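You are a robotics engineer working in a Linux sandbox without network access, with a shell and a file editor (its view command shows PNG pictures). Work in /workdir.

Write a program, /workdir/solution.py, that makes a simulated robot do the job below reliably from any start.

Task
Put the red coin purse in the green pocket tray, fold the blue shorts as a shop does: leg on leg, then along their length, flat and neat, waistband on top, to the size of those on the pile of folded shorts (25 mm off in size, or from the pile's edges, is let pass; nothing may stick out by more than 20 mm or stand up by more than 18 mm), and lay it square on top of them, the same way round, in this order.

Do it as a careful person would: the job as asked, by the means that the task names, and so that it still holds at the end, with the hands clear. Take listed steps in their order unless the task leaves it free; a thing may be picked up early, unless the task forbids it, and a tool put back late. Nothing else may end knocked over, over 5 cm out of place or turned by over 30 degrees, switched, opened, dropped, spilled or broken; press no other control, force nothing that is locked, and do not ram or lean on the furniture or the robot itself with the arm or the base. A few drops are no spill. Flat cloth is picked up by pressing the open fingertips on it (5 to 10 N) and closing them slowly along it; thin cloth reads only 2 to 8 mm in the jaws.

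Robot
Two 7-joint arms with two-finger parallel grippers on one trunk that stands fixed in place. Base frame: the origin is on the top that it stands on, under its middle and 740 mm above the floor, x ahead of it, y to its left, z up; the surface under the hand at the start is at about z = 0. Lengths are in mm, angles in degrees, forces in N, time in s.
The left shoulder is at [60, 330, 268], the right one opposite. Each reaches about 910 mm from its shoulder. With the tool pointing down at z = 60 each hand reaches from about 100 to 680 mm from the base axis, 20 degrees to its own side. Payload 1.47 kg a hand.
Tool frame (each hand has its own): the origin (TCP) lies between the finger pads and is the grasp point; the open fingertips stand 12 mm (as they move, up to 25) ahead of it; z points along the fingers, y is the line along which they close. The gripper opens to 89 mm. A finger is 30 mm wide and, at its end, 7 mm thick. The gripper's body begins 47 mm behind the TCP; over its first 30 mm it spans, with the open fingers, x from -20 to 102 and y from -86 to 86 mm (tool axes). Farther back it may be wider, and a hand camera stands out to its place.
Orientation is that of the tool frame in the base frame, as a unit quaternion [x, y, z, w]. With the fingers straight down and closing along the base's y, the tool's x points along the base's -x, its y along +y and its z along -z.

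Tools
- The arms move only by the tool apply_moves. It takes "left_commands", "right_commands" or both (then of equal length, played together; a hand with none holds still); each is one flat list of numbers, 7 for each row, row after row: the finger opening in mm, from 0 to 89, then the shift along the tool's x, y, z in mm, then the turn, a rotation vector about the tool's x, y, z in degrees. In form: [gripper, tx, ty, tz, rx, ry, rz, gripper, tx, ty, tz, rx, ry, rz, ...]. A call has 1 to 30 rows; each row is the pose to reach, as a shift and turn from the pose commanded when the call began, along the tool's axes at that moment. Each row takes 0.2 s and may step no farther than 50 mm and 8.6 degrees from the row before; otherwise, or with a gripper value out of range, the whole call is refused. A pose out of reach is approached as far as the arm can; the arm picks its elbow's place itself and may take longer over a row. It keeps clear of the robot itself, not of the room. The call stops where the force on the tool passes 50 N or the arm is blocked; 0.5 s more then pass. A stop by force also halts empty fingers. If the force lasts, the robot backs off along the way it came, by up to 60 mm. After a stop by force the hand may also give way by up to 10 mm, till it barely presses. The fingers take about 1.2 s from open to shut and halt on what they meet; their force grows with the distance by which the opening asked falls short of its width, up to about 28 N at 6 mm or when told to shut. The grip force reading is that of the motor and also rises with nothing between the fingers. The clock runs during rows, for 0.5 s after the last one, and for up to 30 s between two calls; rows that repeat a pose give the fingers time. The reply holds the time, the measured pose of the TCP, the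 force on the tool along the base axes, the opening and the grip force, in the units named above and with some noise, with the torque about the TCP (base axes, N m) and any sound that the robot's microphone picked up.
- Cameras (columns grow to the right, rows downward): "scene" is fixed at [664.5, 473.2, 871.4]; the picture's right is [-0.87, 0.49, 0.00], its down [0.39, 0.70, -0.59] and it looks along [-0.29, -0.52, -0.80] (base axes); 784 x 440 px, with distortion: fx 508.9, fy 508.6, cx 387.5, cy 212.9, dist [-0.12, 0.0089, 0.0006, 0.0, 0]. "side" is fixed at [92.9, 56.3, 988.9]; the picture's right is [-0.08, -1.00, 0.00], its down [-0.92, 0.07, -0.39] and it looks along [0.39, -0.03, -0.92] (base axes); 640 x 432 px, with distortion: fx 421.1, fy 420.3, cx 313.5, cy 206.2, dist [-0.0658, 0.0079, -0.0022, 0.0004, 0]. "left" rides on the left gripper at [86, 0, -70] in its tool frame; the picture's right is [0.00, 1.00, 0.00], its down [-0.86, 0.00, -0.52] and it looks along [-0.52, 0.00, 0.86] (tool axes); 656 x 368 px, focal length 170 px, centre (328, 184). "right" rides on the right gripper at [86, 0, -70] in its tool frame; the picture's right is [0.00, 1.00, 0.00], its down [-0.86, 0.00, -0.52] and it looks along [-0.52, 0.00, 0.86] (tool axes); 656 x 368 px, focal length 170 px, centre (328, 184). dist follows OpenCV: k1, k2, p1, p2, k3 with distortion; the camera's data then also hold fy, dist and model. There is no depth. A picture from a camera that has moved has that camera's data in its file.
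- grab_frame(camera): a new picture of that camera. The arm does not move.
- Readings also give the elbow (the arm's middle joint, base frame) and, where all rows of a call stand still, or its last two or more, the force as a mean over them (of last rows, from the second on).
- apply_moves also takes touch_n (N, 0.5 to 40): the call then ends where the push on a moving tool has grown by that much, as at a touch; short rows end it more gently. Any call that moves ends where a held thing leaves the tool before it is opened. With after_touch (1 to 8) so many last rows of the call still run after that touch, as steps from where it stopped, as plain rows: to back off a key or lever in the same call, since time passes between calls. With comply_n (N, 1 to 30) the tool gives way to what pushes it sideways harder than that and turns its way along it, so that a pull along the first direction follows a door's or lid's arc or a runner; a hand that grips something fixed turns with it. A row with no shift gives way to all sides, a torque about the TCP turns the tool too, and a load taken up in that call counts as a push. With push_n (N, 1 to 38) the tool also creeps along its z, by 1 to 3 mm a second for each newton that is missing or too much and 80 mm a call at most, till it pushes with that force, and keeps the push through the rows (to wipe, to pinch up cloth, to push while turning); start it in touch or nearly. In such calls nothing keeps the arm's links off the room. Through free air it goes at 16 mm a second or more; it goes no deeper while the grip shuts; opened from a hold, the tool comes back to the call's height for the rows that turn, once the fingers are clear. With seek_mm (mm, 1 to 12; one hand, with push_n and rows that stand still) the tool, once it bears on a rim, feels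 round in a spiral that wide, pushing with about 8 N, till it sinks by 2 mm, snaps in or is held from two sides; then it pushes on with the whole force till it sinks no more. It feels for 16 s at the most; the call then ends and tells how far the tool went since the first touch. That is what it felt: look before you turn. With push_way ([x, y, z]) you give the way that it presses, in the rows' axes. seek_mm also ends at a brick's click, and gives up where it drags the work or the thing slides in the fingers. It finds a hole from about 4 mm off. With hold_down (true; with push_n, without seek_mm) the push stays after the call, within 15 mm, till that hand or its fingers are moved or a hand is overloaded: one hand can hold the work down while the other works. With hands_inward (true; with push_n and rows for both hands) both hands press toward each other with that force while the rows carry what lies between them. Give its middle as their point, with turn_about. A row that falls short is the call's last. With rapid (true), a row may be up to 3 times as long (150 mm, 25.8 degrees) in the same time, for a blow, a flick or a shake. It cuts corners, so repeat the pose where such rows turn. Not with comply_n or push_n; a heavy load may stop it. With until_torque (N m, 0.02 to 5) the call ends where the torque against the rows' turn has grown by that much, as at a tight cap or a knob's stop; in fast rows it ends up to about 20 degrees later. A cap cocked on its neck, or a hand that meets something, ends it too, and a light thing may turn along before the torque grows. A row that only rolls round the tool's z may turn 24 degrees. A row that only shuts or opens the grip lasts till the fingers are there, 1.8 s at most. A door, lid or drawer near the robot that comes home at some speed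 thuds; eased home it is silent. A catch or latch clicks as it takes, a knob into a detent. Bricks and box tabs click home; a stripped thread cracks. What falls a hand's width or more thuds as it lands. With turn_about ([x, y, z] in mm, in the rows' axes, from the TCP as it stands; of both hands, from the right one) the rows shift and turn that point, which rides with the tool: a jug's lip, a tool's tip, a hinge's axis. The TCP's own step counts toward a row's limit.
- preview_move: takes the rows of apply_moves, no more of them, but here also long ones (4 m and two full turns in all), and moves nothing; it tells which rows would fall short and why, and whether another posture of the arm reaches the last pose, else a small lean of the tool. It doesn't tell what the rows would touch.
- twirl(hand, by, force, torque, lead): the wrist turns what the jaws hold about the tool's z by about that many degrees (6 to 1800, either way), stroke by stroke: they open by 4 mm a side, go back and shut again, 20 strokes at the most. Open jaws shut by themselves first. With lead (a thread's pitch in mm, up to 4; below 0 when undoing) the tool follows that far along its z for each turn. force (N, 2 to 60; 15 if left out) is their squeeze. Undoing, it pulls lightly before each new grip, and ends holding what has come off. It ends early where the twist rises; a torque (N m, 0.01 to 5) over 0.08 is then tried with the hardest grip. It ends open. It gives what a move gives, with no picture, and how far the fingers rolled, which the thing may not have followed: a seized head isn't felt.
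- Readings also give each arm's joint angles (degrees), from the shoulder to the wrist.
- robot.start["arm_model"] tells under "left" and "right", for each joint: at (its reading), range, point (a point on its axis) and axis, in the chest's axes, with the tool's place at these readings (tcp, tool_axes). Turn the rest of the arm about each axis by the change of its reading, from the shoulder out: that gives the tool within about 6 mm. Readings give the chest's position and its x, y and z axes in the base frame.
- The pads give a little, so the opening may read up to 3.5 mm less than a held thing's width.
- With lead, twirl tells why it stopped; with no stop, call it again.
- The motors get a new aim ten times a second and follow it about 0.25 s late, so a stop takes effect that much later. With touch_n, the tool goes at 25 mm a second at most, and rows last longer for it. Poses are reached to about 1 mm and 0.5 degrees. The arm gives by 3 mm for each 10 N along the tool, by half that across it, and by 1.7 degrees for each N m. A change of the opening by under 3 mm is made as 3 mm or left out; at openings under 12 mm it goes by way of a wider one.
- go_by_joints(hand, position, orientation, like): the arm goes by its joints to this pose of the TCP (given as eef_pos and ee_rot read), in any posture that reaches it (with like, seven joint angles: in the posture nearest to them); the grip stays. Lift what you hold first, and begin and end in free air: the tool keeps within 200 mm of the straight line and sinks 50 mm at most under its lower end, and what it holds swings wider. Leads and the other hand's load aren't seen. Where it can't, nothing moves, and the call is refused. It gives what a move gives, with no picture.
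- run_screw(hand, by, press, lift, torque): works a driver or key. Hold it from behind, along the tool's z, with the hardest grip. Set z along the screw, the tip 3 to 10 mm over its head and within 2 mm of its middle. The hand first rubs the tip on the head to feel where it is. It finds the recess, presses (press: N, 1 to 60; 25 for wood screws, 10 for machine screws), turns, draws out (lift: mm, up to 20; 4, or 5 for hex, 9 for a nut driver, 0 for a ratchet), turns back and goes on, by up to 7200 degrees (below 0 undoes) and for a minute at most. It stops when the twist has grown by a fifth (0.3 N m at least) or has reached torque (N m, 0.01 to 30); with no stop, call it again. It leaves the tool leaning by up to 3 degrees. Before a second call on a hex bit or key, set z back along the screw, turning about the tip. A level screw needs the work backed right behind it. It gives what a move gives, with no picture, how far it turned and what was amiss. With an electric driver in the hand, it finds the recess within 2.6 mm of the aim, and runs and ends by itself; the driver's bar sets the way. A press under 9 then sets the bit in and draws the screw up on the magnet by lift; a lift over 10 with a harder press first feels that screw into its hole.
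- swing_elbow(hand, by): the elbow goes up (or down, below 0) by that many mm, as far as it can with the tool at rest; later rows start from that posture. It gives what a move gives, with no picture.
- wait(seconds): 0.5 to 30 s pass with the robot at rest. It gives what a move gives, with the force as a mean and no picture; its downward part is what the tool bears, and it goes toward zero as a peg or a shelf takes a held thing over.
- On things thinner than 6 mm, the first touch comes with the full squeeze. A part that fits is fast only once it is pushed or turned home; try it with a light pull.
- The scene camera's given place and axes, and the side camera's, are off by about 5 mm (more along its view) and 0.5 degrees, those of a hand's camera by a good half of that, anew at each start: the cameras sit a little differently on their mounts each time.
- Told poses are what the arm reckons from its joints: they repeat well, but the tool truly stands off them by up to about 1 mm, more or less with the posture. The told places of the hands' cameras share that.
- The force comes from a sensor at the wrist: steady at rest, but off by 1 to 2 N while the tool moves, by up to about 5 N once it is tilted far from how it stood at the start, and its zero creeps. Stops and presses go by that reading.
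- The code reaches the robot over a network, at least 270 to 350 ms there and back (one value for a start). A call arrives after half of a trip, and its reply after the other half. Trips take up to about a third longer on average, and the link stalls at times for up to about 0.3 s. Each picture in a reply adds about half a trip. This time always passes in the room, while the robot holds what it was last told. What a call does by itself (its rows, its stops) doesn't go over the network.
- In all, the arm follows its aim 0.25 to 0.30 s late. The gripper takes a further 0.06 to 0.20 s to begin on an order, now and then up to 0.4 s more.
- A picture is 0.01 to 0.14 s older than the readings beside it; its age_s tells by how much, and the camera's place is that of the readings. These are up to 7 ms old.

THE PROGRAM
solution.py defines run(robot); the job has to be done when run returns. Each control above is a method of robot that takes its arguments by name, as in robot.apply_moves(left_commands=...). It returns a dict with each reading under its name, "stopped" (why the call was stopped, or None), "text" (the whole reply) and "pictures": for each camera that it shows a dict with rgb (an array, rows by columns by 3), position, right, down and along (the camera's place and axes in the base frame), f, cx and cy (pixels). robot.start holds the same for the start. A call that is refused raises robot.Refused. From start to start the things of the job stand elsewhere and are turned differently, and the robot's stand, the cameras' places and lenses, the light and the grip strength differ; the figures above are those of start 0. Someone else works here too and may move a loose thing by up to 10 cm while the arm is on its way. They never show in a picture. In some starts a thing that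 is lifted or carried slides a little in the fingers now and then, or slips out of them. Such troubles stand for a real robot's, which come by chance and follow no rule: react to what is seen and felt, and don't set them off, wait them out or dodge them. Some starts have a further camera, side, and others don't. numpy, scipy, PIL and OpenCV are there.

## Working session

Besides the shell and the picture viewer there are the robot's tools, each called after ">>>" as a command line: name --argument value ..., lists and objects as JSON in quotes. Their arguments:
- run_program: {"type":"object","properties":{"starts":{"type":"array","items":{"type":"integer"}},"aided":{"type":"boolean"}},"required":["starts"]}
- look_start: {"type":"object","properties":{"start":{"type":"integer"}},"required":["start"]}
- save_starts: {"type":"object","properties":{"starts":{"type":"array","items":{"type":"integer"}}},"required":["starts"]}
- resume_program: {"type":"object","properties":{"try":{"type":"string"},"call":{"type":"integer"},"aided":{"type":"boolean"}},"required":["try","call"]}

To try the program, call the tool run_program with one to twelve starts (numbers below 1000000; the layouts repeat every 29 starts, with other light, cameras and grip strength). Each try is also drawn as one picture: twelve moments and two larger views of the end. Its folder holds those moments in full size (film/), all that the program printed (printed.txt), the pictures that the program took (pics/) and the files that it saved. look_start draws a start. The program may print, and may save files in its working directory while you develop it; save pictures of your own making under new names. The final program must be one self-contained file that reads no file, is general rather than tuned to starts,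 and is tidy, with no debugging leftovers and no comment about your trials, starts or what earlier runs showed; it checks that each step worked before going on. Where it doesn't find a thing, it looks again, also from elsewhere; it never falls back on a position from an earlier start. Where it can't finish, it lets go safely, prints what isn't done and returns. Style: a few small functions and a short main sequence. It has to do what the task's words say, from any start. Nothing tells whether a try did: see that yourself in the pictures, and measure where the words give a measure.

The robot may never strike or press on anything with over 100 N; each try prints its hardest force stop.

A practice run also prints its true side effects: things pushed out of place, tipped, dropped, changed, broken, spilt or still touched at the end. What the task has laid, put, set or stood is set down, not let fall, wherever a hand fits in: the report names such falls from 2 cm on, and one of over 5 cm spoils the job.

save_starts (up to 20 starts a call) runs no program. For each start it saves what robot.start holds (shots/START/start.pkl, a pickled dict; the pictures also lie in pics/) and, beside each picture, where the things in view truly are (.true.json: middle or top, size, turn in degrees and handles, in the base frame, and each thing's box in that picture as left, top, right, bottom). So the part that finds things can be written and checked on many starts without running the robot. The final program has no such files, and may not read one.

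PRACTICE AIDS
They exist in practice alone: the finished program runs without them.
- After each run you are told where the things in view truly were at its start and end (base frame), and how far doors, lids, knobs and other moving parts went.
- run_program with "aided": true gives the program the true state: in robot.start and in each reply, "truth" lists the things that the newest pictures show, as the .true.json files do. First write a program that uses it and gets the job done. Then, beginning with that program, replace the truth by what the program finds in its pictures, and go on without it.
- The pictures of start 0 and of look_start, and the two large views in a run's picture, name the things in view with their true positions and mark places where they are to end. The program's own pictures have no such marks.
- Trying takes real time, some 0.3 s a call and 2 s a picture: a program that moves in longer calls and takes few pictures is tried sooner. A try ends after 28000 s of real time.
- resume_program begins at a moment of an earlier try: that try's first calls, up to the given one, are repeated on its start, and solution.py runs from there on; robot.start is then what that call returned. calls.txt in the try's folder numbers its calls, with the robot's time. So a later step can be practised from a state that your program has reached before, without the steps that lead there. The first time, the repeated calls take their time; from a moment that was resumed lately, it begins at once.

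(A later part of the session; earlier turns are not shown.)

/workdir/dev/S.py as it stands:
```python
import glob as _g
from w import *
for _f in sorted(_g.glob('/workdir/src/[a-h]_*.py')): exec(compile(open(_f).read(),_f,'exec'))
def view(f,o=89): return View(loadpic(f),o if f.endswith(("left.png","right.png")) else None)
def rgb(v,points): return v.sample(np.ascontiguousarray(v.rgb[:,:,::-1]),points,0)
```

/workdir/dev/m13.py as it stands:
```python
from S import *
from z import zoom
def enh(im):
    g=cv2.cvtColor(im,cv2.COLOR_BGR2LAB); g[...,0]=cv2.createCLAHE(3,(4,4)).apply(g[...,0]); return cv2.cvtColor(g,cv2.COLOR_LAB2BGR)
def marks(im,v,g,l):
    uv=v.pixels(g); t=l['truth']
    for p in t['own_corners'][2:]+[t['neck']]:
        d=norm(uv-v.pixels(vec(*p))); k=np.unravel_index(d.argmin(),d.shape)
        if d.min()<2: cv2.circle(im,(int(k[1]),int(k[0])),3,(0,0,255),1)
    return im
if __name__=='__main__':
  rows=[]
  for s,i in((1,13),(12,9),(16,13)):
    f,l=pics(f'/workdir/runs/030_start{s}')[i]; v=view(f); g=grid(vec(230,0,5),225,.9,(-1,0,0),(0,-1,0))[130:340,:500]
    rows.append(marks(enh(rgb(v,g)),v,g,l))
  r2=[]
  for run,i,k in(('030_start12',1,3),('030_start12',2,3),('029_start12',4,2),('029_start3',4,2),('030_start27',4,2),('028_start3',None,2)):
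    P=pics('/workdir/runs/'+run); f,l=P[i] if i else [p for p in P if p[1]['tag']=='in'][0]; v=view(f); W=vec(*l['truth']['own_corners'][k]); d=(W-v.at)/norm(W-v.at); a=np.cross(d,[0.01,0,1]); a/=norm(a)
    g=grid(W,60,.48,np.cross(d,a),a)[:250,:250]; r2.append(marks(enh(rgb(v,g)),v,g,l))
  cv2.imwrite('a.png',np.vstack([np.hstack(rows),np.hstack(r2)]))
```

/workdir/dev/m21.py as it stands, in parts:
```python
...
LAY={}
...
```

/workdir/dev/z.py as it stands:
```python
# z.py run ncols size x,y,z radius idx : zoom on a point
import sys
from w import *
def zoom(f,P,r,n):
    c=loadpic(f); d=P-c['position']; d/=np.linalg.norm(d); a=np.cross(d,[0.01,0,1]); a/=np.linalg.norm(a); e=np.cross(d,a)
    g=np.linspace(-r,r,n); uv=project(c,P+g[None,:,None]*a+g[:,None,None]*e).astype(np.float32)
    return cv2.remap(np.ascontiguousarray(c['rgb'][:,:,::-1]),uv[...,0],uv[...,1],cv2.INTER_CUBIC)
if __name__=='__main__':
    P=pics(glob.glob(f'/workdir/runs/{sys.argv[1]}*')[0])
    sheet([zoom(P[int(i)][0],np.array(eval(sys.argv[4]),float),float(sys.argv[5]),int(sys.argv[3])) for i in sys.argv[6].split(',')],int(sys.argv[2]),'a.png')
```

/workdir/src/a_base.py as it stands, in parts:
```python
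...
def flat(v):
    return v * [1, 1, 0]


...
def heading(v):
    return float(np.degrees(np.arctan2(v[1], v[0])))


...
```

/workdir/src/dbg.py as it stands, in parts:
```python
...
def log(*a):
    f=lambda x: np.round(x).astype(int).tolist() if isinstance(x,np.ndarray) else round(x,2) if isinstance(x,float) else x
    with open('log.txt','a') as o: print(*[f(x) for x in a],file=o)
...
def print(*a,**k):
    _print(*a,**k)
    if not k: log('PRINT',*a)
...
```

```bash
cd /workdir/src; cat b_find.py c_corner.py
```

```text
Thing = namedtuple("Thing", "name colour height least most")   # bounds of length and width
PURSE = Thing("purse", "red", 17, (60, 32), (125, 85))
TRAY = Thing("tray", "green", 19, (110, 80), (200, 160))
HEAP = Thing("shorts", "blue", 30, (150, 100), (800, 700))
PILE = Thing("pile", "beige", 38, (240, 200), (420, 380))


def sightings(view, thing, points):
    return [b for b in blobs(view, thing.colour, points) if (b.size > thing.least).all() and (b.size < thing.most).all()]


def locate(views, thing):
    """The rough place on which most views agree, or None."""
    table, best, place = grid(vec(350, 0, thing.height), 900, 4), 0.5, None
    for view in views:
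        for blob in sightings(view, thing, table):
            patch = grid(blob.at, blob.size[1] / 4, 4)
            votes = sum(((v.sample(v.sight, patch) > 0.5) * ((v.sample(v.match(thing.colour), patch) > 0) - 0.3)).mean()
                        for v in views) + 0.2 * blob.whole
            if votes > best and blob.at[0] > -50:
                best, place = votes, blob.at
    return place


def search(rig, thing):
    """Looks over the table from the parked hands, turning them further each time."""
    for yaw in (10, 45, -15):
        for hand in HANDS:
            rig.park(hand, yaw)
        place = locate([rig.picture(camera) for camera in rig.robot.start["pictures"]], thing)
        if place is not None:
            return place
    raise Trouble(f"the {thing.name} could not be found")


def measure(view, thing, near):
    """The thing as this view shows it near the given place, or None."""
    found = sightings(view, thing, grid(flat(near) + thing.height * UP, 300, 1))
    return min(found, key=lambda blob: norm(blob.at - near), default=None)


def inspect(rig, hand, thing, near, height):
    """Measures the thing from right above it; returns the measure and the view."""
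    for _ in range(4):
        view = rig.look(hand, near, height)
        blob = measure(view, thing, near)
        if blob and blob.whole and norm(flat(blob.at - near)) < 0.25 * height:
            return blob, view
        near, height = blob.at if blob else search(rig, thing), height + 30
    raise Trouble(f"the {thing.name} could not be measured")


# ---------------------------------------------------------------- purse

def grip_ways(rig, hand, purse, tray):
    """Ways over purse and tray that close across the purse and lay it along the tray."""
    ways, costs = [], []
    for yaw in (purse.yaw, purse.yaw + 180):
        for end in tray.yaw + np.arange(0, 360, 90):
            if abs(wrap(end - yaw)) < 100:
                ways.append([Pose(flat(purse.at) + 130 * UP, tool(yaw)), Pose(flat(purse.at) + 26 * UP, tool(yaw)),
                             Pose(flat(tray.at) + 130 * UP, tool(end)), Pose(flat(tray.at) + 26 * UP, tool(end))])
                costs.append(abs(wrap(end - yaw)) / 30 + abs(wrap(end - tray.yaw, 180)) / 15)
    return ways, costs


def pick_purse(rig, hand, purse, tray):
    """Takes the purse, following it if it has moved; returns the way on to the tray."""
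    for _ in range(4):
        way = rig.travel(hand, *grip_ways(rig, hand, purse, tray))
        seen = measure(rig.picture(hand), PURSE, purse.at)
        if seen and seen.whole and norm(seen.at - purse.at) < 10 and abs(wrap(seen.yaw - purse.yaw, 180)) < 10:
            rig.move(hand, Pose(way[1].at + 25 * UP, grip=80))
            if not rig.move(hand, way[1], step=5, touch_n=6):
                rig.move(hand, Pose(grip=SHUT))
                if 0.7 * purse.size[1] < rig.opening(hand) < 1.2 * purse.size[1]:
                    return way
            rig.move(hand, Pose(grip=OPEN), way[0])
        purse = inspect(rig, hand, PURSE, seen.at if seen else purse.at, 260)[0]
    raise Trouble("the purse could not be taken")


def lies_in(purse, tray):
    off = spin(UP, -tray.yaw).apply(purse.outline - tray.at)
    return (np.abs(off[:, :2]) < tray.size / 2 - 3).all()


def stow_purse(rig, purse_at, tray_at):
    """Puts the purse in the tray and looks that it lies there; returns the tray."""
    hand = min(HANDS, key=lambda h: sum(abs(rig.distance(h, at) - 430) ** 3 for at in (purse_at, tray_at)))
    rig.park(OTHER[hand])
    for _ in range(5):
        tray, view = inspect(rig, hand, TRAY, tray_at, 280)
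        purse = measure(view, PURSE, tray.at)
        if purse and lies_in(purse, tray):
            return tray
        try:
            purse = inspect(rig, hand, PURSE, purse.at if purse else purse_at, 260)[0]
            way = pick_purse(rig, hand, purse, tray)
            rig.move(hand, way[0], Pose(way[2].at + 50 * UP, way[2].rot), step=35)
            tray = measure(rig.picture(hand), TRAY, tray.at) or tray
            rig.move(hand, Pose(flat(tray.at) + 130 * UP), Pose(flat(tray.at) + 50 * UP))
            rig.move(hand, Pose(flat(tray.at) + 20 * UP), step=4, touch_n=3)
            rig.move(hand, Pose(grip=rig.opening(hand) + 16))
        except Trouble as trouble:
            print("Trying the purse again:", trouble)
            set_down(rig, hand)
        rig.move(hand, Pose(flat(rig.pose(hand).at) + 110 * UP), Pose(flat(rig.pose(hand).at) + 170 * UP, grip=OPEN))
        tray_at = tray.at
    raise Trouble("the purse is not in the tray")


def set_down(rig, hand):
    """Lowers what the hand still holds till it touches, and lets go."""
    if rig.grips[hand] == SHUT and rig.opening(hand) > 1.5:
        rig.move(hand, Pose(flat(rig.pose(hand).at) + 26 * UP), step=5, touch_n=4)
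    rig.move(hand, Pose(grip=min(OPEN, rig.opening(hand) + 20)))


# ---------------------------------------------------------------- finding the waist

BAND = 40      # height of a waistband
Corner = namedtuple("Corner", "at before after flaw")   # its two edges as unit vectors


def edge(points):
    """Middle, direction and waviness of the line through these points."""
    middle = points.mean(0)
    _, spread, axes = np.linalg.svd(points - middle, full_matrices=False)
    return middle, axes[0] * np.sign(axes[0] @ (points[-1] - points[0])), spread[1] / np.sqrt(len(points))


def meeting(lines):
    """The point nearest to lines given as point and direction, and its distance from each."""
    across = [np.eye(3) - np.outer(way, way) / (way @ way) for _, way in lines]
    at = np.linalg.lstsq(sum(across), sum(m @ p for m, (p, _) in zip(across, lines)), rcond=None)[0]
    return at, np.array([norm(m @ (at - p)) for m, (p, _) in zip(across, lines)])


def corners(outline, arm):
    """Corners that jut from an outline; flaw is least for sharp square ones with straight edges."""
    outline = ndimage.gaussian_filter1d(outline, 1.5, axis=0, mode="wrap")
    run = np.cumsum(norm(outline - np.roll(outline, 1, 0)))
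    line = np.stack([np.interp(np.arange(run[-1]), run, c, period=run[-1]) for c in outline.T], 1)
    inside = np.cross(line - line[0], np.roll(line, -1, 0) - line[0]).sum(0)
    into, out = line - np.roll(line, arm // 2, 0), np.roll(line, -(arm // 2), 0) - line
    bend = np.degrees(np.arctan2(np.cross(into, out) @ inside / (norm(inside) + 1e-9), (into * out).sum(1)))
    found = []
    for i in np.flatnonzero((bend > 35) & (bend == ndimage.maximum_filter1d(bend, arm, mode="wrap"))):
        a, b = (edge(line[(i + way * np.arange(4, arm)) % len(line)]) for way in (-1, 1))
        blunt = norm(meeting([a[:2], b[:2]])[0] - line[i])
        angle = np.degrees(np.arccos(np.clip(a[1] @ b[1], -1, 1)))
        found.append(Corner(line[i], a[1], b[1], blunt + 2 * (a[2] + b[2]) + abs(angle - 92) / 8))
    return sorted(found, key=lambda corner: corner.flaw)


def lying_corners(view, near):
    points = grid(flat(near) + 10 * UP, 400, 1)
    shown = (view.sample(view.match("blue"), points) > 0) & (view.sample(view.sight, points) > 0.5)
    inner = ndimage.minimum_filter(view.sight, 15, mode="constant")
    return [corner for outline in outlines(shown, points)[:1] for corner in corners(outline, 28)
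            if view.sample(inner, corner.at[None, None])[0, 0] > 0.5]


def band_seam(view, corner, along, across):
    """How clearly the waistband's seam shows as a dark line beside the edge 'along' of a lying corner."""
    points = corner + np.arange(BAND - 10, BAND + 11)[:, None, None] * across + np.arange(6, 20)[:, None] * along
    light = view.sample(view.light, points).mean(1)
    return (np.minimum(light[:-8], light[8:]) - light[4:-4] - 0.2 * abs(light[0] - light[-1])).max()


def pinch_pose(place, rot):
    """The pose in which the lowest part of the fingertips meets this place."""
    return Pose(place - rot.apply([-15 * np.clip(5 * rot.apply([1, 0, 0])[2], -1, 1), 0, TIP]), rot)


def pinch(rig, hand, pose, opening):
    """Presses the open fingertips on lying cloth and closes them along it."""
    rig.move(hand, Pose(pose.at + 50 * UP, pose.rot, opening), Pose(pose.at + 14 * UP), Pose())
    rig.move(hand, Pose(pose.at - 15 * UP), step=5, touch_n=4)
    rig.move(hand, Pose(), Pose(grip=opening / 2), Pose(grip=SHUT), push_n=7)


def holds(rig, hand, layers=1):
    return rig.grips[hand] == SHUT and rig.opening(hand) > 1.15 * layers


def pick_corner(rig, hand, corner, seam, band):
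    """Pinches up a waist corner, if it still lies there, and lifts the shorts by it."""
    ways, costs = [], []
    for turn in (0, 25, -25, 180, 155, -155):
        for tilt in (45, 30, 0, -25):
            place = flat(corner.at) + (15 + abs(turn) / 30) * seam + 5 * band
            pose = pinch_pose(place, tool(heading(seam) + turn, tilt))
            ways.append([Pose(pose.at + 120 * UP, pose.rot), pose])
            costs.append(abs(wrap(turn, 180)) / 3 + abs(42 - tilt * np.cos(np.radians(turn))) / 2)
    above, pose = rig.travel(hand, ways, costs)
    if not any(norm(c.at - corner.at) < 15 for c in lying_corners(rig.picture(hand), corner.at)):
        return False
    pinch(rig, hand, pose, 36)
    rig.move(hand, above)
    return holds(rig, hand)


def lift_shorts(rig, heap_at):
    """Takes the shorts from their heap by a waist corner; returns the hand and which way round it holds them."""
    hand = min(HANDS, key=lambda h: rig.distance(h, heap_at) + 100 * SIDE[h])
    rig.park(OTHER[hand])
    for _ in range(3):
        heap, view = inspect(rig, hand, HEAP, heap_at, 380)
        heap_at, rough = heap.at, lying_corners(view, heap.at)[0]
        view = rig.look(hand, rough.at, 270)
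        corner = min(lying_corners(view, rough.at), key=lambda c: c.flaw + norm(c.at - rough.at) / 20)
        band, seam = max((corner.before, corner.after), (corner.after, corner.before),
                         key=lambda edges: band_seam(view, corner.at, *edges))
        if norm(corner.at - rough.at) < 25 and pick_corner(rig, hand, corner, seam, band):
            return hand, np.sign(rig.pose(hand).rot.apply([1, 0, 0]) @ seam)
    raise Trouble("no corner of the shorts could be taken")
```

```bash
cd /workdir/src; cat d_hang.py e_band.py; echo ------; cat dbg.py; for f in x2.py x3.py x4.py x5.py ed.py; do echo "--- $f"; cat $f; done
```

```text
# ---------------------------------------------------------------- hanging cloth

SPOT = vec(230, 0, 0)      # bare table between the arms
DROP = 335                 # from a hand that holds one end of the waistband down to its other end


def hang_pose(hand, sense, turn=0):
    """Holds the shorts up in front, turned so far from where the waistband juts toward the other arm."""
    side = SIDE[hand]
    yaw = np.clip(turn / 2, -38, 38)
    return Pose(vec(480, 85 * side, 725), tool(yaw - 28 * side, 55, yaw - turn - 90 * side * sense))


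def hang(rig, hand, sense):
    """Lifts the shorts clear of the table, then turns them and brings them to the front."""
    here, side = rig.pose(hand), SIDE[hand]
    bearing, distance = rig.bearing(hand, here.at), max(330, rig.distance(hand, here.at))
    roll = np.clip(wrap(bearing - heading(here.rot.apply([0, 1, 0])) - 90), -150, 150)
    top = rig.around(hand, bearing, min(distance, 460), 725)
    rig.move(hand, Pose(rig.around(hand, bearing, min(distance, 560), 450)), calm=4)
    rig.travel(hand, [[Pose(top, tool(bearing, 55, roll))]], detour=False)
    pic(rig,'up',hand); log('UP',roll,wrap(heading(cloth()[2]-cloth()[3])-bearing+roll-90-90*sense))
    steps = np.linspace([*top, bearing, roll], [*hang_pose(hand, sense).at, -28 * side, -90 * side * sense], 6)
    rig.move(hand, *[Pose(step[:3], tool(step[3], 55, step[4])) for step in steps], calm=16)


def hanging_tips(view, top, drop):
    """Sight lines to corners that jut from hanging cloth, about so far below its top."""
    points = grid(top - drop * UP, 260, 1, UP, toward(heading(top - view.at) + 90))
    shown = (view.sample(view.match("blue"), points) > 0) & (view.sample(view.sight, points) > 0.5)
    inner, lines = ndimage.minimum_filter(view.sight, 9, mode="constant"), []
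    for outline in outlines(shown, points)[:1]:
        for corner in corners(outline, 30):
            rise = (top - corner.at) / norm(top - corner.at)
            if (abs(top[2] - corner.at[2] - drop) < 70 and max(corner.before @ rise, corner.after @ rise) > 0.85
                    and view.sample(inner, corner.at[None, None])[0, 0] > 0.5):
                lines.append((view.at, corner.at - view.at))
    return lines


def side_view(hand, place, aside):
    """A pose from which the hand's camera sees the place at this angle off straight ahead."""
    rot = tool(-SIDE[hand] * (20 + 0.6 * aside), 88)
    return Pose(place - 275 * toward(-SIDE[hand] * aside) + 100 * UP - rot.apply(CAMERA), rot, OPEN)


def find_tip(rig, hand, drop):
    """Where the free end of the hanging waistband is, seen from several sides; or None."""
    top, sights = rig.fingertips(OTHER[hand]), []
    asides = range(138, 60, -18)
    for aside in asides if -SIDE[hand] * heading(top - rig.pose(hand).at) > 100 else reversed(asides):
        rig.move(hand, side_view(hand, top - drop * UP, aside))
        sights.append(hanging_tips(rig.picture(hand), top, drop) + [None])
    best, tip = 0, None
    for choice in product(*sights):
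        lines = [line for line in choice if line]
        if len(lines) > 1:
            at, misses = meeting(lines)
            doubt = misses.max() + abs(top[2] - at[2] - drop) / 4 - 11 * len(lines)
            if doubt < best and norm(flat(top - at)) < 170:
                across = toward(heading(top - at) + 90)     # the outlines show the far side of the band's loop
                best, tip = doubt, at + 18 * across * np.sign(sum(eye - at for eye, _ in lines) @ across)
    return tip


def present_tip(rig, hand, sense):
    """Turns the hanging shorts till this hand can meet the waistband's free end head on."""
    holder, side, turn = OTHER[hand], SIDE[hand], 0
    for guess in (60, 120, -60, 180, 0, 90, 0):
        rig.wait(5)
        tip = find_tip(rig, hand, DROP)
        if tip is not None:
            yaw = heading(rig.fingertips(holder) - tip)
            log("EST",yaw,spin(UP,-yaw).apply(cloth()[2]-tip))
            if 35 < -side * yaw < 80:
                return tip, yaw
            guess = turn + 0.85 * wrap(-58 * side - yaw)
        goal = side * sense * np.clip(85 + wrap(side * sense * guess - 85), -62, 235)
        log('TURN',tip is not None and yaw,goal)
        rig.move(holder, *[hang_pose(holder, sense, t) for t in np.linspace(turn, goal, 4)], calm=16)
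        turn = goal
    raise Trouble("the waistband's free end was not seen")


def enclose(rig, hand, place, rot):
    """Slides the open fingers over the edge of the hanging cloth."""
    way = toward(heading(rot.apply(UP)))
    rig.move(hand, Pose(place - 80 * way, rot, OPEN), Pose(place), step=30)


def take_free_corner(rig, hand, sense):
    """Takes the other end of the waistband of the shorts that hang by one corner."""
    for _ in range(3):
        tip, yaw = present_tip(rig, hand, sense)
        rot = tool(yaw, 65)
        rig.move(hand, Pose(tip - 140 * toward((yaw + heading(tip - rig.pose(hand).at)) / 2)))
        rig.move(hand, Pose(tip - 80 * toward(yaw), rot)); pic(rig,'pre',hand)
        enclose(rig, hand, tip + 16 * toward(yaw) + 14 * UP, rot); pic(rig,'in',hand)
        rig.move(hand, Pose(grip=SHUT))
        if holds(rig, hand, 2):
            return
        rig.move(hand, Pose(grip=OPEN), Pose(tip - 80 * toward(yaw)))
    raise Trouble("the second corner of the waistband could not be taken")


# ---------------------------------------------------------------- leg on leg

Band = namedtuple("Band", "middle ends yaw offset")   # yaw toward the legs; offset of the top panel to the left


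def lay_band(rig, rolls, obstacles):
    """Lays the stretched waistband on the free spot, with the legs trailing to the right."""
    def spread(middle, lean, yaw, half=165):
        return {hand: Pose(middle + half * toward(yaw + 90 * side), tool(yaw - (110 - lean / 2) * side, lean, rolls[hand]))
                for hand, side in SIDE.items()}

    def room(yaw):
        return min(norm(flat(obstacles - SPOT - reach * toward(yaw + 90))).min() for reach in range(-200, 260, 20))

    yaw, far = max((-12, -8, -4, 0, 4), key=lambda yaw: min(room(yaw), 65)), SPOT + 270 * toward(-35)
    rig.move_both([spread(vec(470, -40, 560), 45, 0, 150)], step=35, calm=4); pic(rig,'spread','scene')
    rig.move_both([spread(far + 520 * UP, 50, -25), spread(far + 320 * UP, 30, -25),
                   spread(SPOT + vec(40, -15, 55), 0, yaw), spread(SPOT + 36 * UP, 0, yaw)], step=35, calm=3)
    rig.move_both([dict.fromkeys(HANDS, Pose(grip=50)), spread(SPOT + vec(-5, 0, 130), 0, yaw)])


def lying_band(view):
    """Measures the waistband that lies on the free spot."""
    points = grid(SPOT + 6 * UP, 330, 1)
    for outline in outlines(view.sample(view.match("blue"), points) > 0, points)[:1]:
        off = outline - SPOT
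        near = outline[(off[:, 0] < 60) & (np.abs(off[:, 1] - 30) < 90)]
        if len(near) > 150:
            middle, along, _ = edge(near)
            along *= np.sign(along[1])
            inward = np.cross(along, UP)
            rim = outline[(outline - middle) @ inward < 40]
            ends = {hand: flat(rim[np.argmax(side * rim @ along - 0.7 * rim @ inward)]) for hand, side in SIDE.items()}
            half = ((rim @ along).max() + (rim @ along).min()) / 2
            middle = flat(rim[np.abs(rim @ along - half).argmin()])
            light = view.sample(view.light, grid(middle + 85 * inward + 8 * UP, 75, 1, inward, along))[50:100]
            groove = np.clip(np.minimum(light[:, :-10], light[:, 10:]) - light[:, 5:-5], 0, 0.12)
            seam = ndimage.gaussian_filter1d(groove.mean(0), 3)
            log('SEAM',float(seam.max()*100),float(100*seam[np.abs(np.arange(141)-seam.argmax())>15].max()))
            return Band(middle, ends, heading(inward), seam.argmax() - 70)
    raise Trouble("the waistband does not lie where it was laid")


def see_band(rig, hand):
    aside = Pose(vec(380, -250 * SIDE[hand], 260), tool(40 * SIDE[hand], 30), OPEN)
    rig.move_both([{hand: Pose(SPOT + vec(-10, 25, 180), tool(-5, 8), 60), OTHER[hand]: aside}])
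    return lying_band(rig.picture(hand))


def pull_seam(rig, hand, band):
    """Takes the side seam where it stands up near the band's end, and draws it out to the edge."""
    out, offset = SIDE[hand] * toward(band.yaw + 90), abs(band.offset)
    ridge = band.ends[hand] + 16 * toward(band.yaw) - min(offset, 24) * out + (TIP + 5) * UP
    rig.move(hand, Pose(ridge + 50 * UP, tool(band.yaw), 54), Pose(ridge), Pose(), Pose(grip=25), Pose(grip=SHUT))
    log('PULL',rig.opening(hand),offset,rig.pose(hand).rot.inv().apply(cloth()[2]-ridge))
    end = ridge + (2 * offset + 12) * out + 8 * UP
    rig.move(hand, Pose(ridge + 35 * UP + 10 * out), Pose(end + 25 * UP), Pose(end), Pose(grip=40), step=12)
    rig.move(hand, Pose(end + 100 * UP + 15 * out))


def even_band(rig):
    """Pulls the waistband's layers till they lie squarely on each other."""
    hand = "left"
    for _ in range(4):
        band = see_band(rig, hand)
        if abs(band.offset) < 7:
            break
        if band.offset * SIDE[hand] < 0:
            pull_seam(rig, hand, band)
        else:
            hand = OTHER[hand]


def take_middle(rig):
    """Pinches the middle of the lying waistband, which folds leg on leg when it is lifted."""
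    band = see_band(rig, "right")
    log('BAND',band.middle,band.offset,band.yaw,spin(UP,-band.yaw).apply(cloth()[2:]-band.middle))
    pinch(rig, "right", pinch_pose(band.middle + 20 * toward(band.yaw), tool(band.yaw)), 60)


def join_ends(rig):
    """Lifts the waistband by its middle and strokes its halves together down to their ends."""
    top, yaw = vec(400, 30, 320), -70
    rig.move("left", Pose(top - 230 * toward(yaw) - 90 * UP, tool(yaw, 65)))
    rig.move("right", Pose(top, tool(yaw)), calm=4)
    rig.move("left", Pose(top - 140 * toward(yaw) - 150 * UP, tool(yaw, 70))); pic(rig,'tent','left'); log('TENT',spin(UP,-yaw).apply(cloth()[2:]-top),rig.opening('right'))
    enclose(rig, "left", top - 25 * toward(yaw) - 120 * UP, tool(yaw, 70))
    rig.move("left", Pose(grip=18), Pose(top - 25 * toward(yaw) - 170 * UP), step=15)
    rig.move("left", Pose(grip=SHUT))


------

# ================= development only =================
import json as _json, time as _time, traceback as _tb
_T0=_time.time(); TRUTH={}; RIG=[None]
def log(*a):
    f=lambda x: np.round(x).astype(int).tolist() if isinstance(x,np.ndarray) else round(x,2) if isinstance(x,float) else x
    with open('log.txt','a') as o: print(*[f(x) for x in a],file=o)
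def cloth():
    t=TRUTH.get('blue shorts'); return np.array(t['own_corners']+[t['neck']]) if t else np.zeros((5,3))
class Spy:
    def __init__(s,r):
        s.r=r; s.start=dict(r.start); s.Refused=r.Refused; s.last=r.start; s.n=0; s.np=0; s.tag=''
        if 'arm_model' not in s.start: s.start['arm_model']=ARM_MODEL
        for t in r.start.get('truth') or []: TRUTH[t['name']]=t
    def __getattr__(s,name):
        def call(**kw):
            who=[f.name for f in _tb.extract_stack()[:-1] if f.name not in('move','move_both','<listcomp>','picture','travel','wait','pic')][-1]
            s.n+=1
            try: L=getattr(s.r,name)(**kw)
            except s.Refused as e:
                log(f'#{s.n} {who} REFUSED',str(e)[:80],kw.get('hand'),np.array(kw.get('position',[])),np.array(kw.get('like',[]))); raise
            for t in L.get('truth') or []: TRUTH[t['name']]=t
            I=lambda v:' '.join('%.0f'%x for x in v)
            if name=='grab_frame':
                t=TRUTH.get('blue shorts')
                with open('piclog.txt','a') as f: print(_json.dumps({'cam':kw['camera'],'tag':s.tag or who,'truth':t,**{k:s.last[k] for h in HANDS for k in(h+'_eef_pos',h+'_ee_rot',h+'_opening')}}),file=f)
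                log(f'#{s.n}   pic{s.np}',kw['camera'],s.tag or who,*((str(cloth().astype(int).tolist()).replace(', ',','),t['top_z']) if t else ())); s.np+=1; s.tag=''
            elif 'left_eef_pos' in L:
                s.last=L; hs=[h for h in HANDS if h+'_commands' in kw or kw.get('hand')==h]
                log(f"#{s.n} [{_time.time()-_T0:.0f}s t={L['time']:.0f}] {who}{'*' if name=='go_by_joints' else ''}",*[f"{h[0].upper()}({I(L[h+'_eef_pos'])}) o={L[h+'_opening']} F({I(L[h+'_ft_force'])}) q({I(L[h+'_joint angles'])})" for h in hs],(L['stopped'] or '')[:100])
                x=[l[:150] for l in L['text'].split('\n') if l and not l.startswith(('left_','right_','chest','time','stopped in','stops so')) and 'allow a turn' not in l]
                if x: log('      !',x)
            return L
        return call
def pic(rig,tag,*cams):
    for c in cams:
        try: rig.robot.tag=tag; v=rig.picture(c)
        except rig.robot.Refused: v=None
    return v
def resume(robot):
    rig=Rig(robot)
    for h in HANDS: rig.grips[h]=0 if rig.opening(h)<12 else min(89,rig.opening(h))
    return rig
def variant(robot,n):
    return int(abs(robot.start['pictures']['scene']['position']).sum()*10+.5)%n
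_run=run; _print=print
def print(*a,**k):
    _print(*a,**k)
    if not k: log('PRINT',*a)
def run(robot):
    try: _run(Spy(robot))
    except Exception as e: log('CRASH',_tb.format_exc()[-700:])
ARM_MODEL={'left': {'at': [60.6, -20.62, -21.25, 114.76, -7.37, 84.55, -138.79], 'range': [[-175.0, 175.0], [-116.0, 118.0], [-175.0, 175.0], [-3.0, 181.0], [-175.0, 175.0], [-95.0, 178.0], [-175.0, 175.0]], 'point': [[60.0, 330.0, 0.0], [60.0, 330.0, 0.0], [9.4, 419.9, 274.3], [48.4, 389.3, 291.5], [316.6, 167.0, 335.8], [316.6, 167.0, 335.8], [373.8, 116.8, 238.9]], 'axis': [[0.0, 0.0, -1.0], [0.8712, 0.4909, 0.0], [0.1729, -0.3068, -0.9359], [0.6454, 0.7531, -0.1277], [-0.748, 0.657, 0.0939], [0.6599, 0.7513, 0.0001], [-0.0008, 0.0006, 1.0]], 'slides': [False, False, False, False, False, False, False], 'tcp': [373.9, 116.7, 89.1], 'tool_axes': [[-1.0, 0.0015, -0.0008], [0.0015, 1.0, -0.0006], [0.0008, -0.0006, -1.0]]}, 'right': {'at': [62.43, -34.53, -24.76, 123.76, -13.71, 88.27, -137.92], 'range': [[-175.0, 175.0], [-116.0, 118.0], [-175.0, 175.0], [-3.0, 181.0], [-175.0, 175.0], [-95.0, 178.0], [-175.0, 175.0]], 'point': [[60.0, -330.0, 0.0], [60.0, -330.0, 0.0], [-16.9, -477.2, 241.4], [20.8, -452.6, 268.4], [289.0, -235.5, 333.5], [289.0, -235.5, 333.5], [345.5, -184.5, 236.5]], 'axis': [[0.0, 0.0, 1.0], [-0.8865, 0.4628, 0.0], [-0.2623, -0.5025, 0.8238], [-0.6453, 0.7261, 0.2374], [0.7423, 0.6694, -0.0298], [-0.6697, 0.7426, 0.0005], [0.0, 0.0007, -1.0]], 'slides': [False, False, False, False, False, False, False], 'tcp': [345.5, -184.4, 86.7], 'tool_axes': [[-1.0, 0.0005, 0.0], [0.0005, 1.0, 0.0007], [0.0, 0.0007, -1.0]]}}
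KEYS={0: [676, -215], 1: [295, -381], 2: [325, -497], 3: [416, -709], 4: [415, -639], 5: [639, -218], 6: [297, -616], 7: [347, -622], 8: [322, -496], 9: [264, -629], 10: [365, -608], 11: [321, -632], 12: [375, -540], 13: [437, -523], 14: [681, -211], 15: [295, -666], 16: [772, 303], 17: [262, -485], 18: [671, -210], 19: [270, -654], 20: [304, -615], 21: [380, -654], 22: [312, -611], 23: [691, -207], 24: [296, -627], 25: [425, -581], 26: [291, -549], 27: [97, -579], 28: [401, -558]}
def layout():
    c=TRUTH['blue shorts']['centre']
    return min(KEYS,key=lambda k:np.hypot(KEYS[k][0]-c[0],KEYS[k][1]-c[1]))
--- x2.py
def run(robot):
    rig=resume(robot); h='left'; band=see_band(rig,h); out=toward(band.yaw+90); c=cloth()
    P=flat(c[2])+14*toward(band.yaw)+(TIP+15)*UP; log('END',spin(UP,-band.yaw).apply(c[2]-band.ends[h]))
    rig.move('right',Pose(vec(380,-380,300)))
    rig.move(h,Pose(P+50*UP,tool(band.yaw),44),Pose(P),Pose(),Pose(grip=22),Pose(grip=0)); pic(rig,'a',h); log('GRIP',rig.opening(h),rig.pose(h).rot.inv().apply(cloth()[2]-P))
    O=band.ends['right']+14*toward(band.yaw); r=norm(flat(P-O))
    def arc(a,r): 
        R=spin(toward(band.yaw),-25)*tool(band.yaw); return Pose(O+r*(np.cos(np.radians(a))*out+np.sin(np.radians(a))*UP)-R.apply(TIP*UP),R)
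    rig.move(h,*[arc(a,r-10+a*.6) for a in(12,30,45,60,75)],calm=3); pic(rig,'up','scene'); c=cloth(); log('UP',r,c[2:],norm(c[2:4]-c[4]))
    rig.move(h,*[arc(a,r+55-a/4) for a in(60,45,30,12,3)],calm=3); pic(rig,'dn','scene'); c=cloth(); log('DN',c[2:],norm(c[2:4]-c[4]))
    rig.move(h,Pose(grip=36),Pose(rig.pose(h).at+100*UP+40*out)); rig.move(h,Pose(vec(230,90,190),tool(-5,8))); rig.robot.tag='see_band'; b=lying_band(rig.picture(h)); c=cloth(); log('LIE',b.offset,c[2:],norm(c[2:4]-c[4]))
--- x3.py
def held(C,A,droop,pl,pr,w=164,tw=0):
    v=toward(A+90); b=spin(toward(A),-droop).apply(v)
    Rr=spin(v,-pr)*tool(A-90,-min(90-droop,62)); Rl=spin(b,-pl)*tool(A-90,max(droop-10,0),tw)
    return {'right':Pose(C,Rr),'left':Pose(C+w*b,Rl)}
def run(robot):
    rig=Rig(robot)
    views=[View(p,rig.opening(n) if n in HANDS else None) for n,p in robot.start['pictures'].items()]
    h,sense=lift_shorts(rig,locate(views,HEAP)); o=OTHER[h]
    rig.travel(o,[[side_view(o,vec(500,0,400),a) for a in(135,75,15)]])
    hang(rig,h,sense,730)
    take_free_corner(rig,o,45); pic(rig,'shut',o); p=rig.pose(o); log('W2TOOL',p.rot.inv().apply(cloth()[2]-p.at),heading(p.rot.apply(UP)),rig.opening(o))
    lay_band(rig)
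    take_middle(rig)
    join_ends(rig); pic(rig,'zip','left'); p=rig.pose('left'); log('WTOOL',p.rot.inv().apply(cloth()[2:]-p.at),rig.opening('left'))
    rig.move_both([held(vec(420,-80,480),5,30,10,10),held(vec(340,-20,590),0,10,20,20)],calm=6)
    pic(rig,'hang','scene'); log('REL',cloth()-rig.pose('right').at)
--- x4.py
PATHS=[[(-14,6),(10,6),(36,6)],[(-14,11),(10,11),(36,7)],[(-14,5),(-4,5),(10,16),(36,7)],[(2,30),(2,9),(36,7)]]
VAR={2:(0,0),3:(1,0),4:(2,0),7:(3,0),10:(0,45),12:(1,45),13:(2,45),25:(3,45)}
def run(robot):
    rig=Rig(robot); k,tilt=VAR[layout()]; h,o='right','left'; w=36
    views=[View(p,rig.opening(n) if n in HANDS else None) for n,p in robot.start['pictures'].items()]
    rig.park(o)
    heap,view=inspect(rig,h,HEAP,locate(views,HEAP),380); rough=lying_corners(view,heap.at)[0]
    view=rig.look(h,rough.at,270); c=min(lying_corners(view,rough.at),key=lambda c:c.flaw+norm(c.at-rough.at)/20)
    band,seam=max((c.before,c.after),(c.after,c.before),key=lambda E:band_seam(view,c.at,*E))
    n=np.cross(seam,UP); band=n*np.sign(n@band); W=lambda:np.array([(cloth()[3]-flat(c.at))@d for d in(band,seam,UP)]); w0=W()
    r=tool(heading(seam),tilt); P=[pinch_pose(flat(c.at)+15*seam+(b-w/2)*band+z*UP,r) for b,z in PATHS[k]]
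    rig.travel(h,[[Pose(P[0].at+120*UP,r),P[0]]])
    rig.move(h,Pose(P[0].at+40*UP,r,w),Pose(),Pose()); rig.move(h,P[0],Pose(),*P[1:],step=5); pic(rig,'a',h); w1=W()
    rig.move(h,Pose(P[-1].at-20*UP),step=5,touch_n=4)
    rig.move(h,Pose(),Pose(grip=w/2),Pose(grip=SHUT),push_n=7)
    rig.move(h,Pose(P[-1].at+120*UP)); pic(rig,'b',h); p=rig.pose(h); w2=p.rot.inv().apply(cloth()[3]-p.at)
    rig.travel(o,[[side_view(o,hang_pose(h,1).at-DROP*UP,75)]])
    hang(rig,h,1); pic(rig,'on',o); c=cloth()
    log('VAR',k,tilt,w0,w1,w2,rig.opening(h),'CW2',int(norm(c[4]-c[2])),'az',int(heading(c[2]-rig.fingertips(h))),int(c[2][2]))
--- x5.py
def rel(rig,tag,h,k):
    pic(rig,'shut',h); p=rig.pose(h); c=cloth(); log(tag,p.rot.inv().apply(c[k]-p.at),rig.opening(h),'CW2',int(norm(c[4]-c[2])),'CW3',int(norm(c[4]-c[3])))
def run(robot):
    rig=Rig(robot)
    views=[View(p,rig.opening(n) if n in HANDS else None) for n,p in robot.start['pictures'].items()]
    h,sense=lift_shorts(rig,locate(views,HEAP)); o=OTHER[h]
    rig.travel(o,[[side_view(o,hang_pose(h,1).at-DROP*UP,a) for a in(102,120)]])
    hang(rig,h,sense)
    take_free_corner(rig,o,sense); rel(rig,'GRIP',o,2); p=rig.pose(h); log('HOLD',p.rot.inv().apply(cloth()[3]-p.at),rig.opening(h))
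    lay_band(rig,{o:0,h:90+90*sense})
    rig.move_both([{k:Pose(rig.pose(k).at+vec(30,0,80)) for k in HANDS}]); rig.park('left'); rig.robot.tag='lie'; rig.look('right',SPOT,300); log('LIE',cloth())
--- ed.py
def sub(f,a,b):
    p='/workdir/src/'+f; s=open(p).read(); assert s.count(a)==1,(f,s.count(a),a); open(p,'w').write(s.replace(a,b))
def put(f,name,text):
    """replace the top-level def/class of that name"""
    import re
    p='/workdir/src/'+f; s=open(p).read(); m=re.search(r'^(def|class) '+name+r'\b.*?(?=^\S|\Z)',s,re.S|re.M); assert m,name
    open(p,'w').write(s[:m.start()]+(text.strip('\n')+'\n\n\n' if text else '')+s[m.end():])
```

```bash
cd /workdir/dev; ls -t | head -30; ls ..; ls ../runs 2>/dev/null | tail -12; for f in g.sh st.py m18.py lie.py; do echo "--- $f"; cat $f; done
```

```text
a.png
b.png
st.py
lie.py
m22.py
m21.py
m20.py
m19.py
tips.py
m17.py
m18.py
m16.py
m15.py
m14.py
bv.py
m13.py
hv.py
ft.py
g.sh
zs.py
m12.py
r.sh
t3.py
t1.py
S.py
t2.py
m11.py
m10.py
e23.py
e22.py
dev
pics
runs
shots
solution.py
src
start0
052_start3
053_start12
054_start12
055_start12
056_start10
056_start12
056_start13
056_start2
056_start25
056_start3
056_start4
056_start7
--- g.sh
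#!/bin/bash
# g.sh run pattern
for d in /workdir/runs/$1_*; do echo "== ${d##*start}"; grep -h -E "${2:-XXX}|Trouble:|Error|REFUSED|PRINT" $d/log.txt | sed -E 's/ \[[0-9]+s t=[0-9]+\]//; s/, /,/g' | cut -c1-${3:-200}; done
--- st.py
# st.py runs tags N cols : main stages
import sys
from m13 import *
exec(open('/workdir/src/e_band.py').read())
ims=[]; N=int(sys.argv[3])
for d in sorted(glob.glob(f'/workdir/runs/{sys.argv[1]}')):
    if not os.path.exists(d+'/piclog.txt'): continue
    P=pics(d); want=sys.argv[2].split(','); last={l['tag']:f for f,l in P}
    for f,l in P:
        tag=l['tag']
        if tag not in want and not (tag+'$' in want and last[tag]==f): continue
        v=view(f); t=l['truth']; Rp,Lp=vec(*l['right_eef_pos']),vec(*l['left_eef_pos'])
        if tag=='see_band': g=grid(vec(320,40,5),250,500/N,-toward(-10),-toward(80))[:N,:N]
        elif tag.startswith('top'): a=heading(-v.axes[1]+v.axes[2]*.01); c=vec(*t['centre']) if t else flat(v.at)+50*UP; g=grid(flat(c)+50*UP,230,460/N,-toward(a),-toward(a+90))[:N,:N]
        else:
            W,r={'hang':((Rp+Lp)/2-240*UP,300),'spread':((Rp+Lp)/2-220*UP,320),'tent':(Rp-170*UP,150),'zip':(Lp,70)}.get(tag,(vec(*t['centre']) if t else Lp,250))
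            e=(W-v.at)/norm(W-v.at); a=np.cross(e,[0.01,0,1]); a/=norm(a); g=grid(W,r,2*r/N,np.cross(e,a),a)[:N,:N]
        im=enh(rgb(v,g)); im=marks(im,v,g,l) if t else im
        ims.append(cv2.putText(im.copy(),d.split('start')[1]+' '+tag,(2,14),0,.45,(0,255,255),1))
sheet(ims,int(sys.argv[4]),'a.png')
--- m18.py
import sys
from m13 import *
ims=[]; N=int(sys.argv[3]); r=float(sys.argv[5]); k=int(sys.argv[6]) if len(sys.argv)>6 else 2
for d in sorted(glob.glob(f'/workdir/runs/{sys.argv[1]}')):
  P=pics(d)
  for f,l in ([p for p in P if p[1]['tag'] in sys.argv[2].split(',')] if sys.argv[2][0].isalpha() else eval('P['+sys.argv[2]+']')):
        v=view(f); W=vec(*l['truth']['own_corners'][k]) if k>=0 else min((vec(*c) for c in l['truth']['own_corners'][2:]),key=lambda c:c[2]); e=(W-v.at)/norm(W-v.at); a=np.cross(e,[0.01,0,1]); a/=norm(a)
        g=grid(W,r,2*r/N,np.cross(e,a),a)[:N,:N]; ims.append(cv2.putText(marks(enh(rgb(v,g)),v,g,l),d.split('/')[-1].replace('start','')+' '+l['tag'][:5]+' %.0f'%heading(e),(2,12),0,.4,(0,255,255)))
sheet(ims,int(sys.argv[4]),'a.png')
--- lie.py
import sys,S
from m13 import *
exec(open('/workdir/src/e_band.py').read())
def log(*a): pass
ims=[]; c=float(sys.argv[3])
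for d in sorted(glob.glob(f'/workdir/runs/{sys.argv[1]}')):
  if os.path.exists(d+'/piclog.txt'):
    for f,l in pics(d):
      if l['tag'] in sys.argv[2].split(','):
        v=view(f); g=grid(SPOT+vec(0,30,5),260,c,-toward(-10),-toward(80)); g=g[int(len(g)*.15):int(len(g)*.7)]; im=enh(rgb(v,g)); im=marks(im,v,g,l) if l['truth'] else im; txt=''
        try:
            def log(*a): global txt; txt=' %.1f/%.1f'%a[1:]
            b=lying_band(v); txt+=' %d %d'%(b.offset,norm(b.ends['left']-b.ends['right']))
            for p in(b.middle,*b.ends.values(),b.middle+85*toward(b.yaw)+b.offset*toward(b.yaw+90)):
                k=np.unravel_index(norm(flat(g-p)).argmin(),g.shape[:2]); cv2.drawMarker(im,(int(k[1]),int(k[0])),(0,255,0),0,7)
        except Trouble as e: txt=' none'
        ims.append(cv2.putText(im,d.split('start')[1]+txt,(2,12),0,.45,(0,255,255)))
sheet(ims,int(sys.argv[4]),'a.png')
```

```bash
cd /workdir/dev; for f in m13.py m17.py m21.py f0.py; do echo "--- $f"; cut -c1-260 $f | head -60; done; ls ../shots | tr '\n' ' '
```

```text
--- m13.py
from S import *
from z import zoom
def enh(im):
    g=cv2.cvtColor(im,cv2.COLOR_BGR2LAB); g[...,0]=cv2.createCLAHE(3,(4,4)).apply(g[...,0]); return cv2.cvtColor(g,cv2.COLOR_LAB2BGR)
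def marks(im,v,g,l):
    uv=v.pixels(g); t=l['truth']
    for p in t['own_corners'][2:]+[t['neck']]:
        d=norm(uv-v.pixels(vec(*p))); k=np.unravel_index(d.argmin(),d.shape)
        if d.min()<2: cv2.circle(im,(int(k[1]),int(k[0])),3,(0,0,255),1)
    return im
if __name__=='__main__':
  rows=[]
  for s,i in((1,13),(12,9),(16,13)):
    f,l=pics(f'/workdir/runs/030_start{s}')[i]; v=view(f); g=grid(vec(230,0,5),225,.9,(-1,0,0),(0,-1,0))[130:340,:500]
    rows.append(marks(enh(rgb(v,g)),v,g,l))
  r2=[]
  for run,i,k in(('030_start12',1,3),('030_start12',2,3),('029_start12',4,2),('029_start3',4,2),('030_start27',4,2),('028_start3',None,2)):
    P=pics('/workdir/runs/'+run); f,l=P[i] if i else [p for p in P if p[1]['tag']=='in'][0]; v=view(f); W=vec(*l['truth']['own_corners'][k]); d=(W-v.at)/norm(W-v.at); a=np.cross(d,[0.01,0,1]); a/=norm(a)
    g=grid(W,60,.48,np.cross(d,a),a)[:250,:250]; r2.append(marks(enh(rgb(v,g)),v,g,l))
  cv2.imwrite('a.png',np.vstack([np.hstack(rows),np.hstack(r2)]))
--- m17.py
from S import *
import pickle
st=pickle.load(open('/workdir/shots/0/start.pkl','rb')); R=Arm(st,'right'); L=Arm(st,'left')
if __name__=='__main__':
  for P in((500,-20,730),(450,-60,725),(420,-90,725),(400,-130,725)):
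    for tilt in(35,45,55,65):
        ys=range(-30,121,15); c,q=R.rate([[Pose(vec(*P),tool(y,tilt,90))] for y in ys]); print(P,tilt,' '.join(f'{min(99,k):2.0f}' for k in c),q[4].round())
    ys=range(-135,46,15); c,q=L.rate([[Pose(vec(P[0],P[1],390)-r*toward(y),tool(y,75,55)) for r in(180,80)] for y in ys]); print(' L',' '.join(f'{y}:{min(99,k):.0f}/{j:.0f}' for y,k,j in zip(ys,c,q[:,6])))
def sim(A,poses,show=True):
    c,q=A.rate([[poses[0]]]); out=[]
    for a,b in zip(poses,poses[1:]):
        worst=0
        for s in np.linspace(0,1,9)[1:]:
            p=between(a._replace(grip=0),b._replace(grip=0),s); q,c=A.solve(q,p.at[None],p.rot.as_matrix()[None]); worst=max(worst,c[0])
        out.append(f'{worst:.0f}({q[0,3]:.0f} {q[0,4]:.0f} {q[0,5]:.0f} {q[0,6]:.0f})')
    return ' '.join(out)
--- m21.py
from m17 import *
import json,glob
LAY={}
for s in range(29):
    T={}
    for f in glob.glob(f'/workdir/shots/{s}/pics/*.true.json'):
        for x in json.load(open(f))['things']: T[x['name']]=x
    LAY[s]=T
def pile(s):
    p=LAY[s]['folded beige shorts']; return flat(vec(*p['centre']))+38*UP,wrap(p['yaw']-90)
if __name__=='__main__':
  for s in range(29):
    if 'folded beige shorts' not in LAY[s] or 'green pocket tray' not in LAY[s] or s<9: continue
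    P,A=pile(s); f=lambda x:str(spin(UP,-A).apply(vec(*x)-P)[:2].round().astype(int).tolist()).replace(' ','')
    print(s,P[:2].astype(int),int(A),'L',f((60,330,0)),'R',f((60,-330,0)),'tray',f(LAY[s]['green pocket tray']['centre']),vec(*LAY[s]['green pocket tray']['centre'])[:2].astype(int))
--- f0.py
A=-41; u=hd(A); v=hd(A+90); O=V(664,-282,38)-v*150
def at(x,z,pl,dz=0,y=0,skew=0,g=62,w=162):
    pr=min(pl,50); Rr=Rot.from_rotvec(-v*np.radians(pr))*tool(A+90,g,180); Rl=tool(A,pl,90)
    def back(p,d):
        p=np.radians(p); return -u*(d*np.sin(p)+15*(1-np.cos(p)))-UP*(10+d-d*np.cos(p))
    r=O+u*x+v*y+UP*z+back(pr,14); l=O+u*(x+skew)+v*y+UP*(z-dz)+back(pl,24)
    return (l+v*np.sqrt(w*w-((l-r)**2).sum()),Rl),(r,Rr)
def low(x,z,y=0,w=162):
    Rr=zx(hd(A+62)*.77-UP*.64,hd(A-28))
    return (O+u*(x+8)+v*(y+w)+UP*z,tool(A,60,90)),(O+u*(x+12)+v*y+UP*z,Rr)
def way(b,*E,**kw): b.go(left=[e[0] for e in E],right=[e[1] for e in E],**kw)
def see(b): b.pic('scene'); b.pic('side')
def release(b):
    b.go(left=(None,None,22),right=(None,None,22))
    W={}
    for h in HANDS:
        p,R=b.pose(h); z=R.apply([0,0,1]); W[h]=[(p-unit(z*[1,1,0])*50,R),(p-z*60+UP*120,R)]
    b.go(**W,step=25)
def rel(b):
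    c=b.corners()-O; log('      rel',[[int(p@u),int(p@v),int(p[2])] for p in c])
0 1 10 11 12 13 14 15 16 17 18 19 2 20 21 22 23 24 25 26 27 28 3 4 5 6 7 8 9 
```

```bash
cd /workdir/dev; cat S.py | cut -c1-220; cat > m23.py <<'E'
from m21 import *
for s in range(29):
    t=LAY[s].get('blue shorts')
    if not t: print(s,'none'); continue
    c=np.array(t['own_corners']); W=flat(c[3]); 
    if s==12 or 0: pass
    a=heading(c[0]-c[3])
    LAY[s]['a']=a
# seam direction relative to the corner0 direction from a run
import re
print(open('/workdir/runs/056_start12/log.txt').read()[:1500])
E
python3 m23.py
```

```text
import glob as _g
from w import *
for _f in sorted(_g.glob('/workdir/src/[a-h]_*.py')): exec(compile(open(_f).read(),_f,'exec'))
def view(f,o=89): return View(loadpic(f),o if f.endswith(("left.png","right.png")) else None)
def rgb(v,points): return v.sample(np.ascontiguousarray(v.rgb[:,:,::-1]),points,0)
#1 [2s t=4] park* L(385 387 430) o=88.8 F(0 0 0) q(9 -56 -10 139 -16 62 14) 
#2 [5s t=8] look* R(336 -504 311) o=88.8 F(0 -0 -0) q(-50 -52 13 150 16 58 -14) 
#3   pic0 right look [[389,-584,1],[496,-511,1],[442,-422,5],[302,-475,2],[429,-484,1]] 115.0
#4 [9s t=11] look* R(278 -416 182) o=88.8 F(0 -0 -0) q(-19 -63 18 173 -6 60 68) 
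#5   pic1 right look [[389,-584,1],[496,-511,1],[442,-422,5],[302,-475,2],[429,-484,1]] 115.0
#6 [11s t=14] run* R(258 -473 159) o=88.8 F(-0 0 0) q(-11 -44 14 173 -40 63 118) 
#7 [13s t=16] run R(259 -473 78) o=36.4 F(0 -0 0) q(-21 -24 20 174 -54 48 139) 
#8 [26s t=20] run R(308 -479 35) o=36.4 F(-1 0 0) q(-27 0 22 162 -72 48 156) 
#9   pic2 right a [[389,-584,1],[497,-510,1],[444,-421,5],[322,-473,8],[432,-484,2]] 115.0
#10 [36s t=22] run R(308 -479 31) o=36.4 F(-1 0 3) q(-27 2 22 162 -73 48 157) stopped in row 3 (right hand): the force on the tool changed by as much as was asked; the commanded 
#11 [46s t=25] run R(309 -481 31) o=2.0 F(-1 1 10) q(-27 2 21 162 -74 48 157) 
#12 [53s t=26] run R(307 -478 151) o=2.0 F(0 -0 -1) q(-20 -30 19 165 -45 56 124) 
#13   pic3 right b [[388,-583,1],[498,-509,1],[434,-421,6],[308,-472,129],[415,-471,4]] 129.0
#14 [71s t=30] run* L(437 120 401) o=88.8 F(-0 0 -0) q(84 -72 -51 156 57 -1 -104) 
#15 [84s t=33] hang R(343 -501 450) o=2.0 F(0 -0 -2) q(-21 -34 14 122 -37 89 88) 
#16 [93s t=35] hang* R(343 -500 725) o=2.0 F(-0 0 -3) q(-36 -38 2 90 4 73 63) 
#17   pic4 right up [[278,-447,268],[402,-478,34],[416,-435,337]
```

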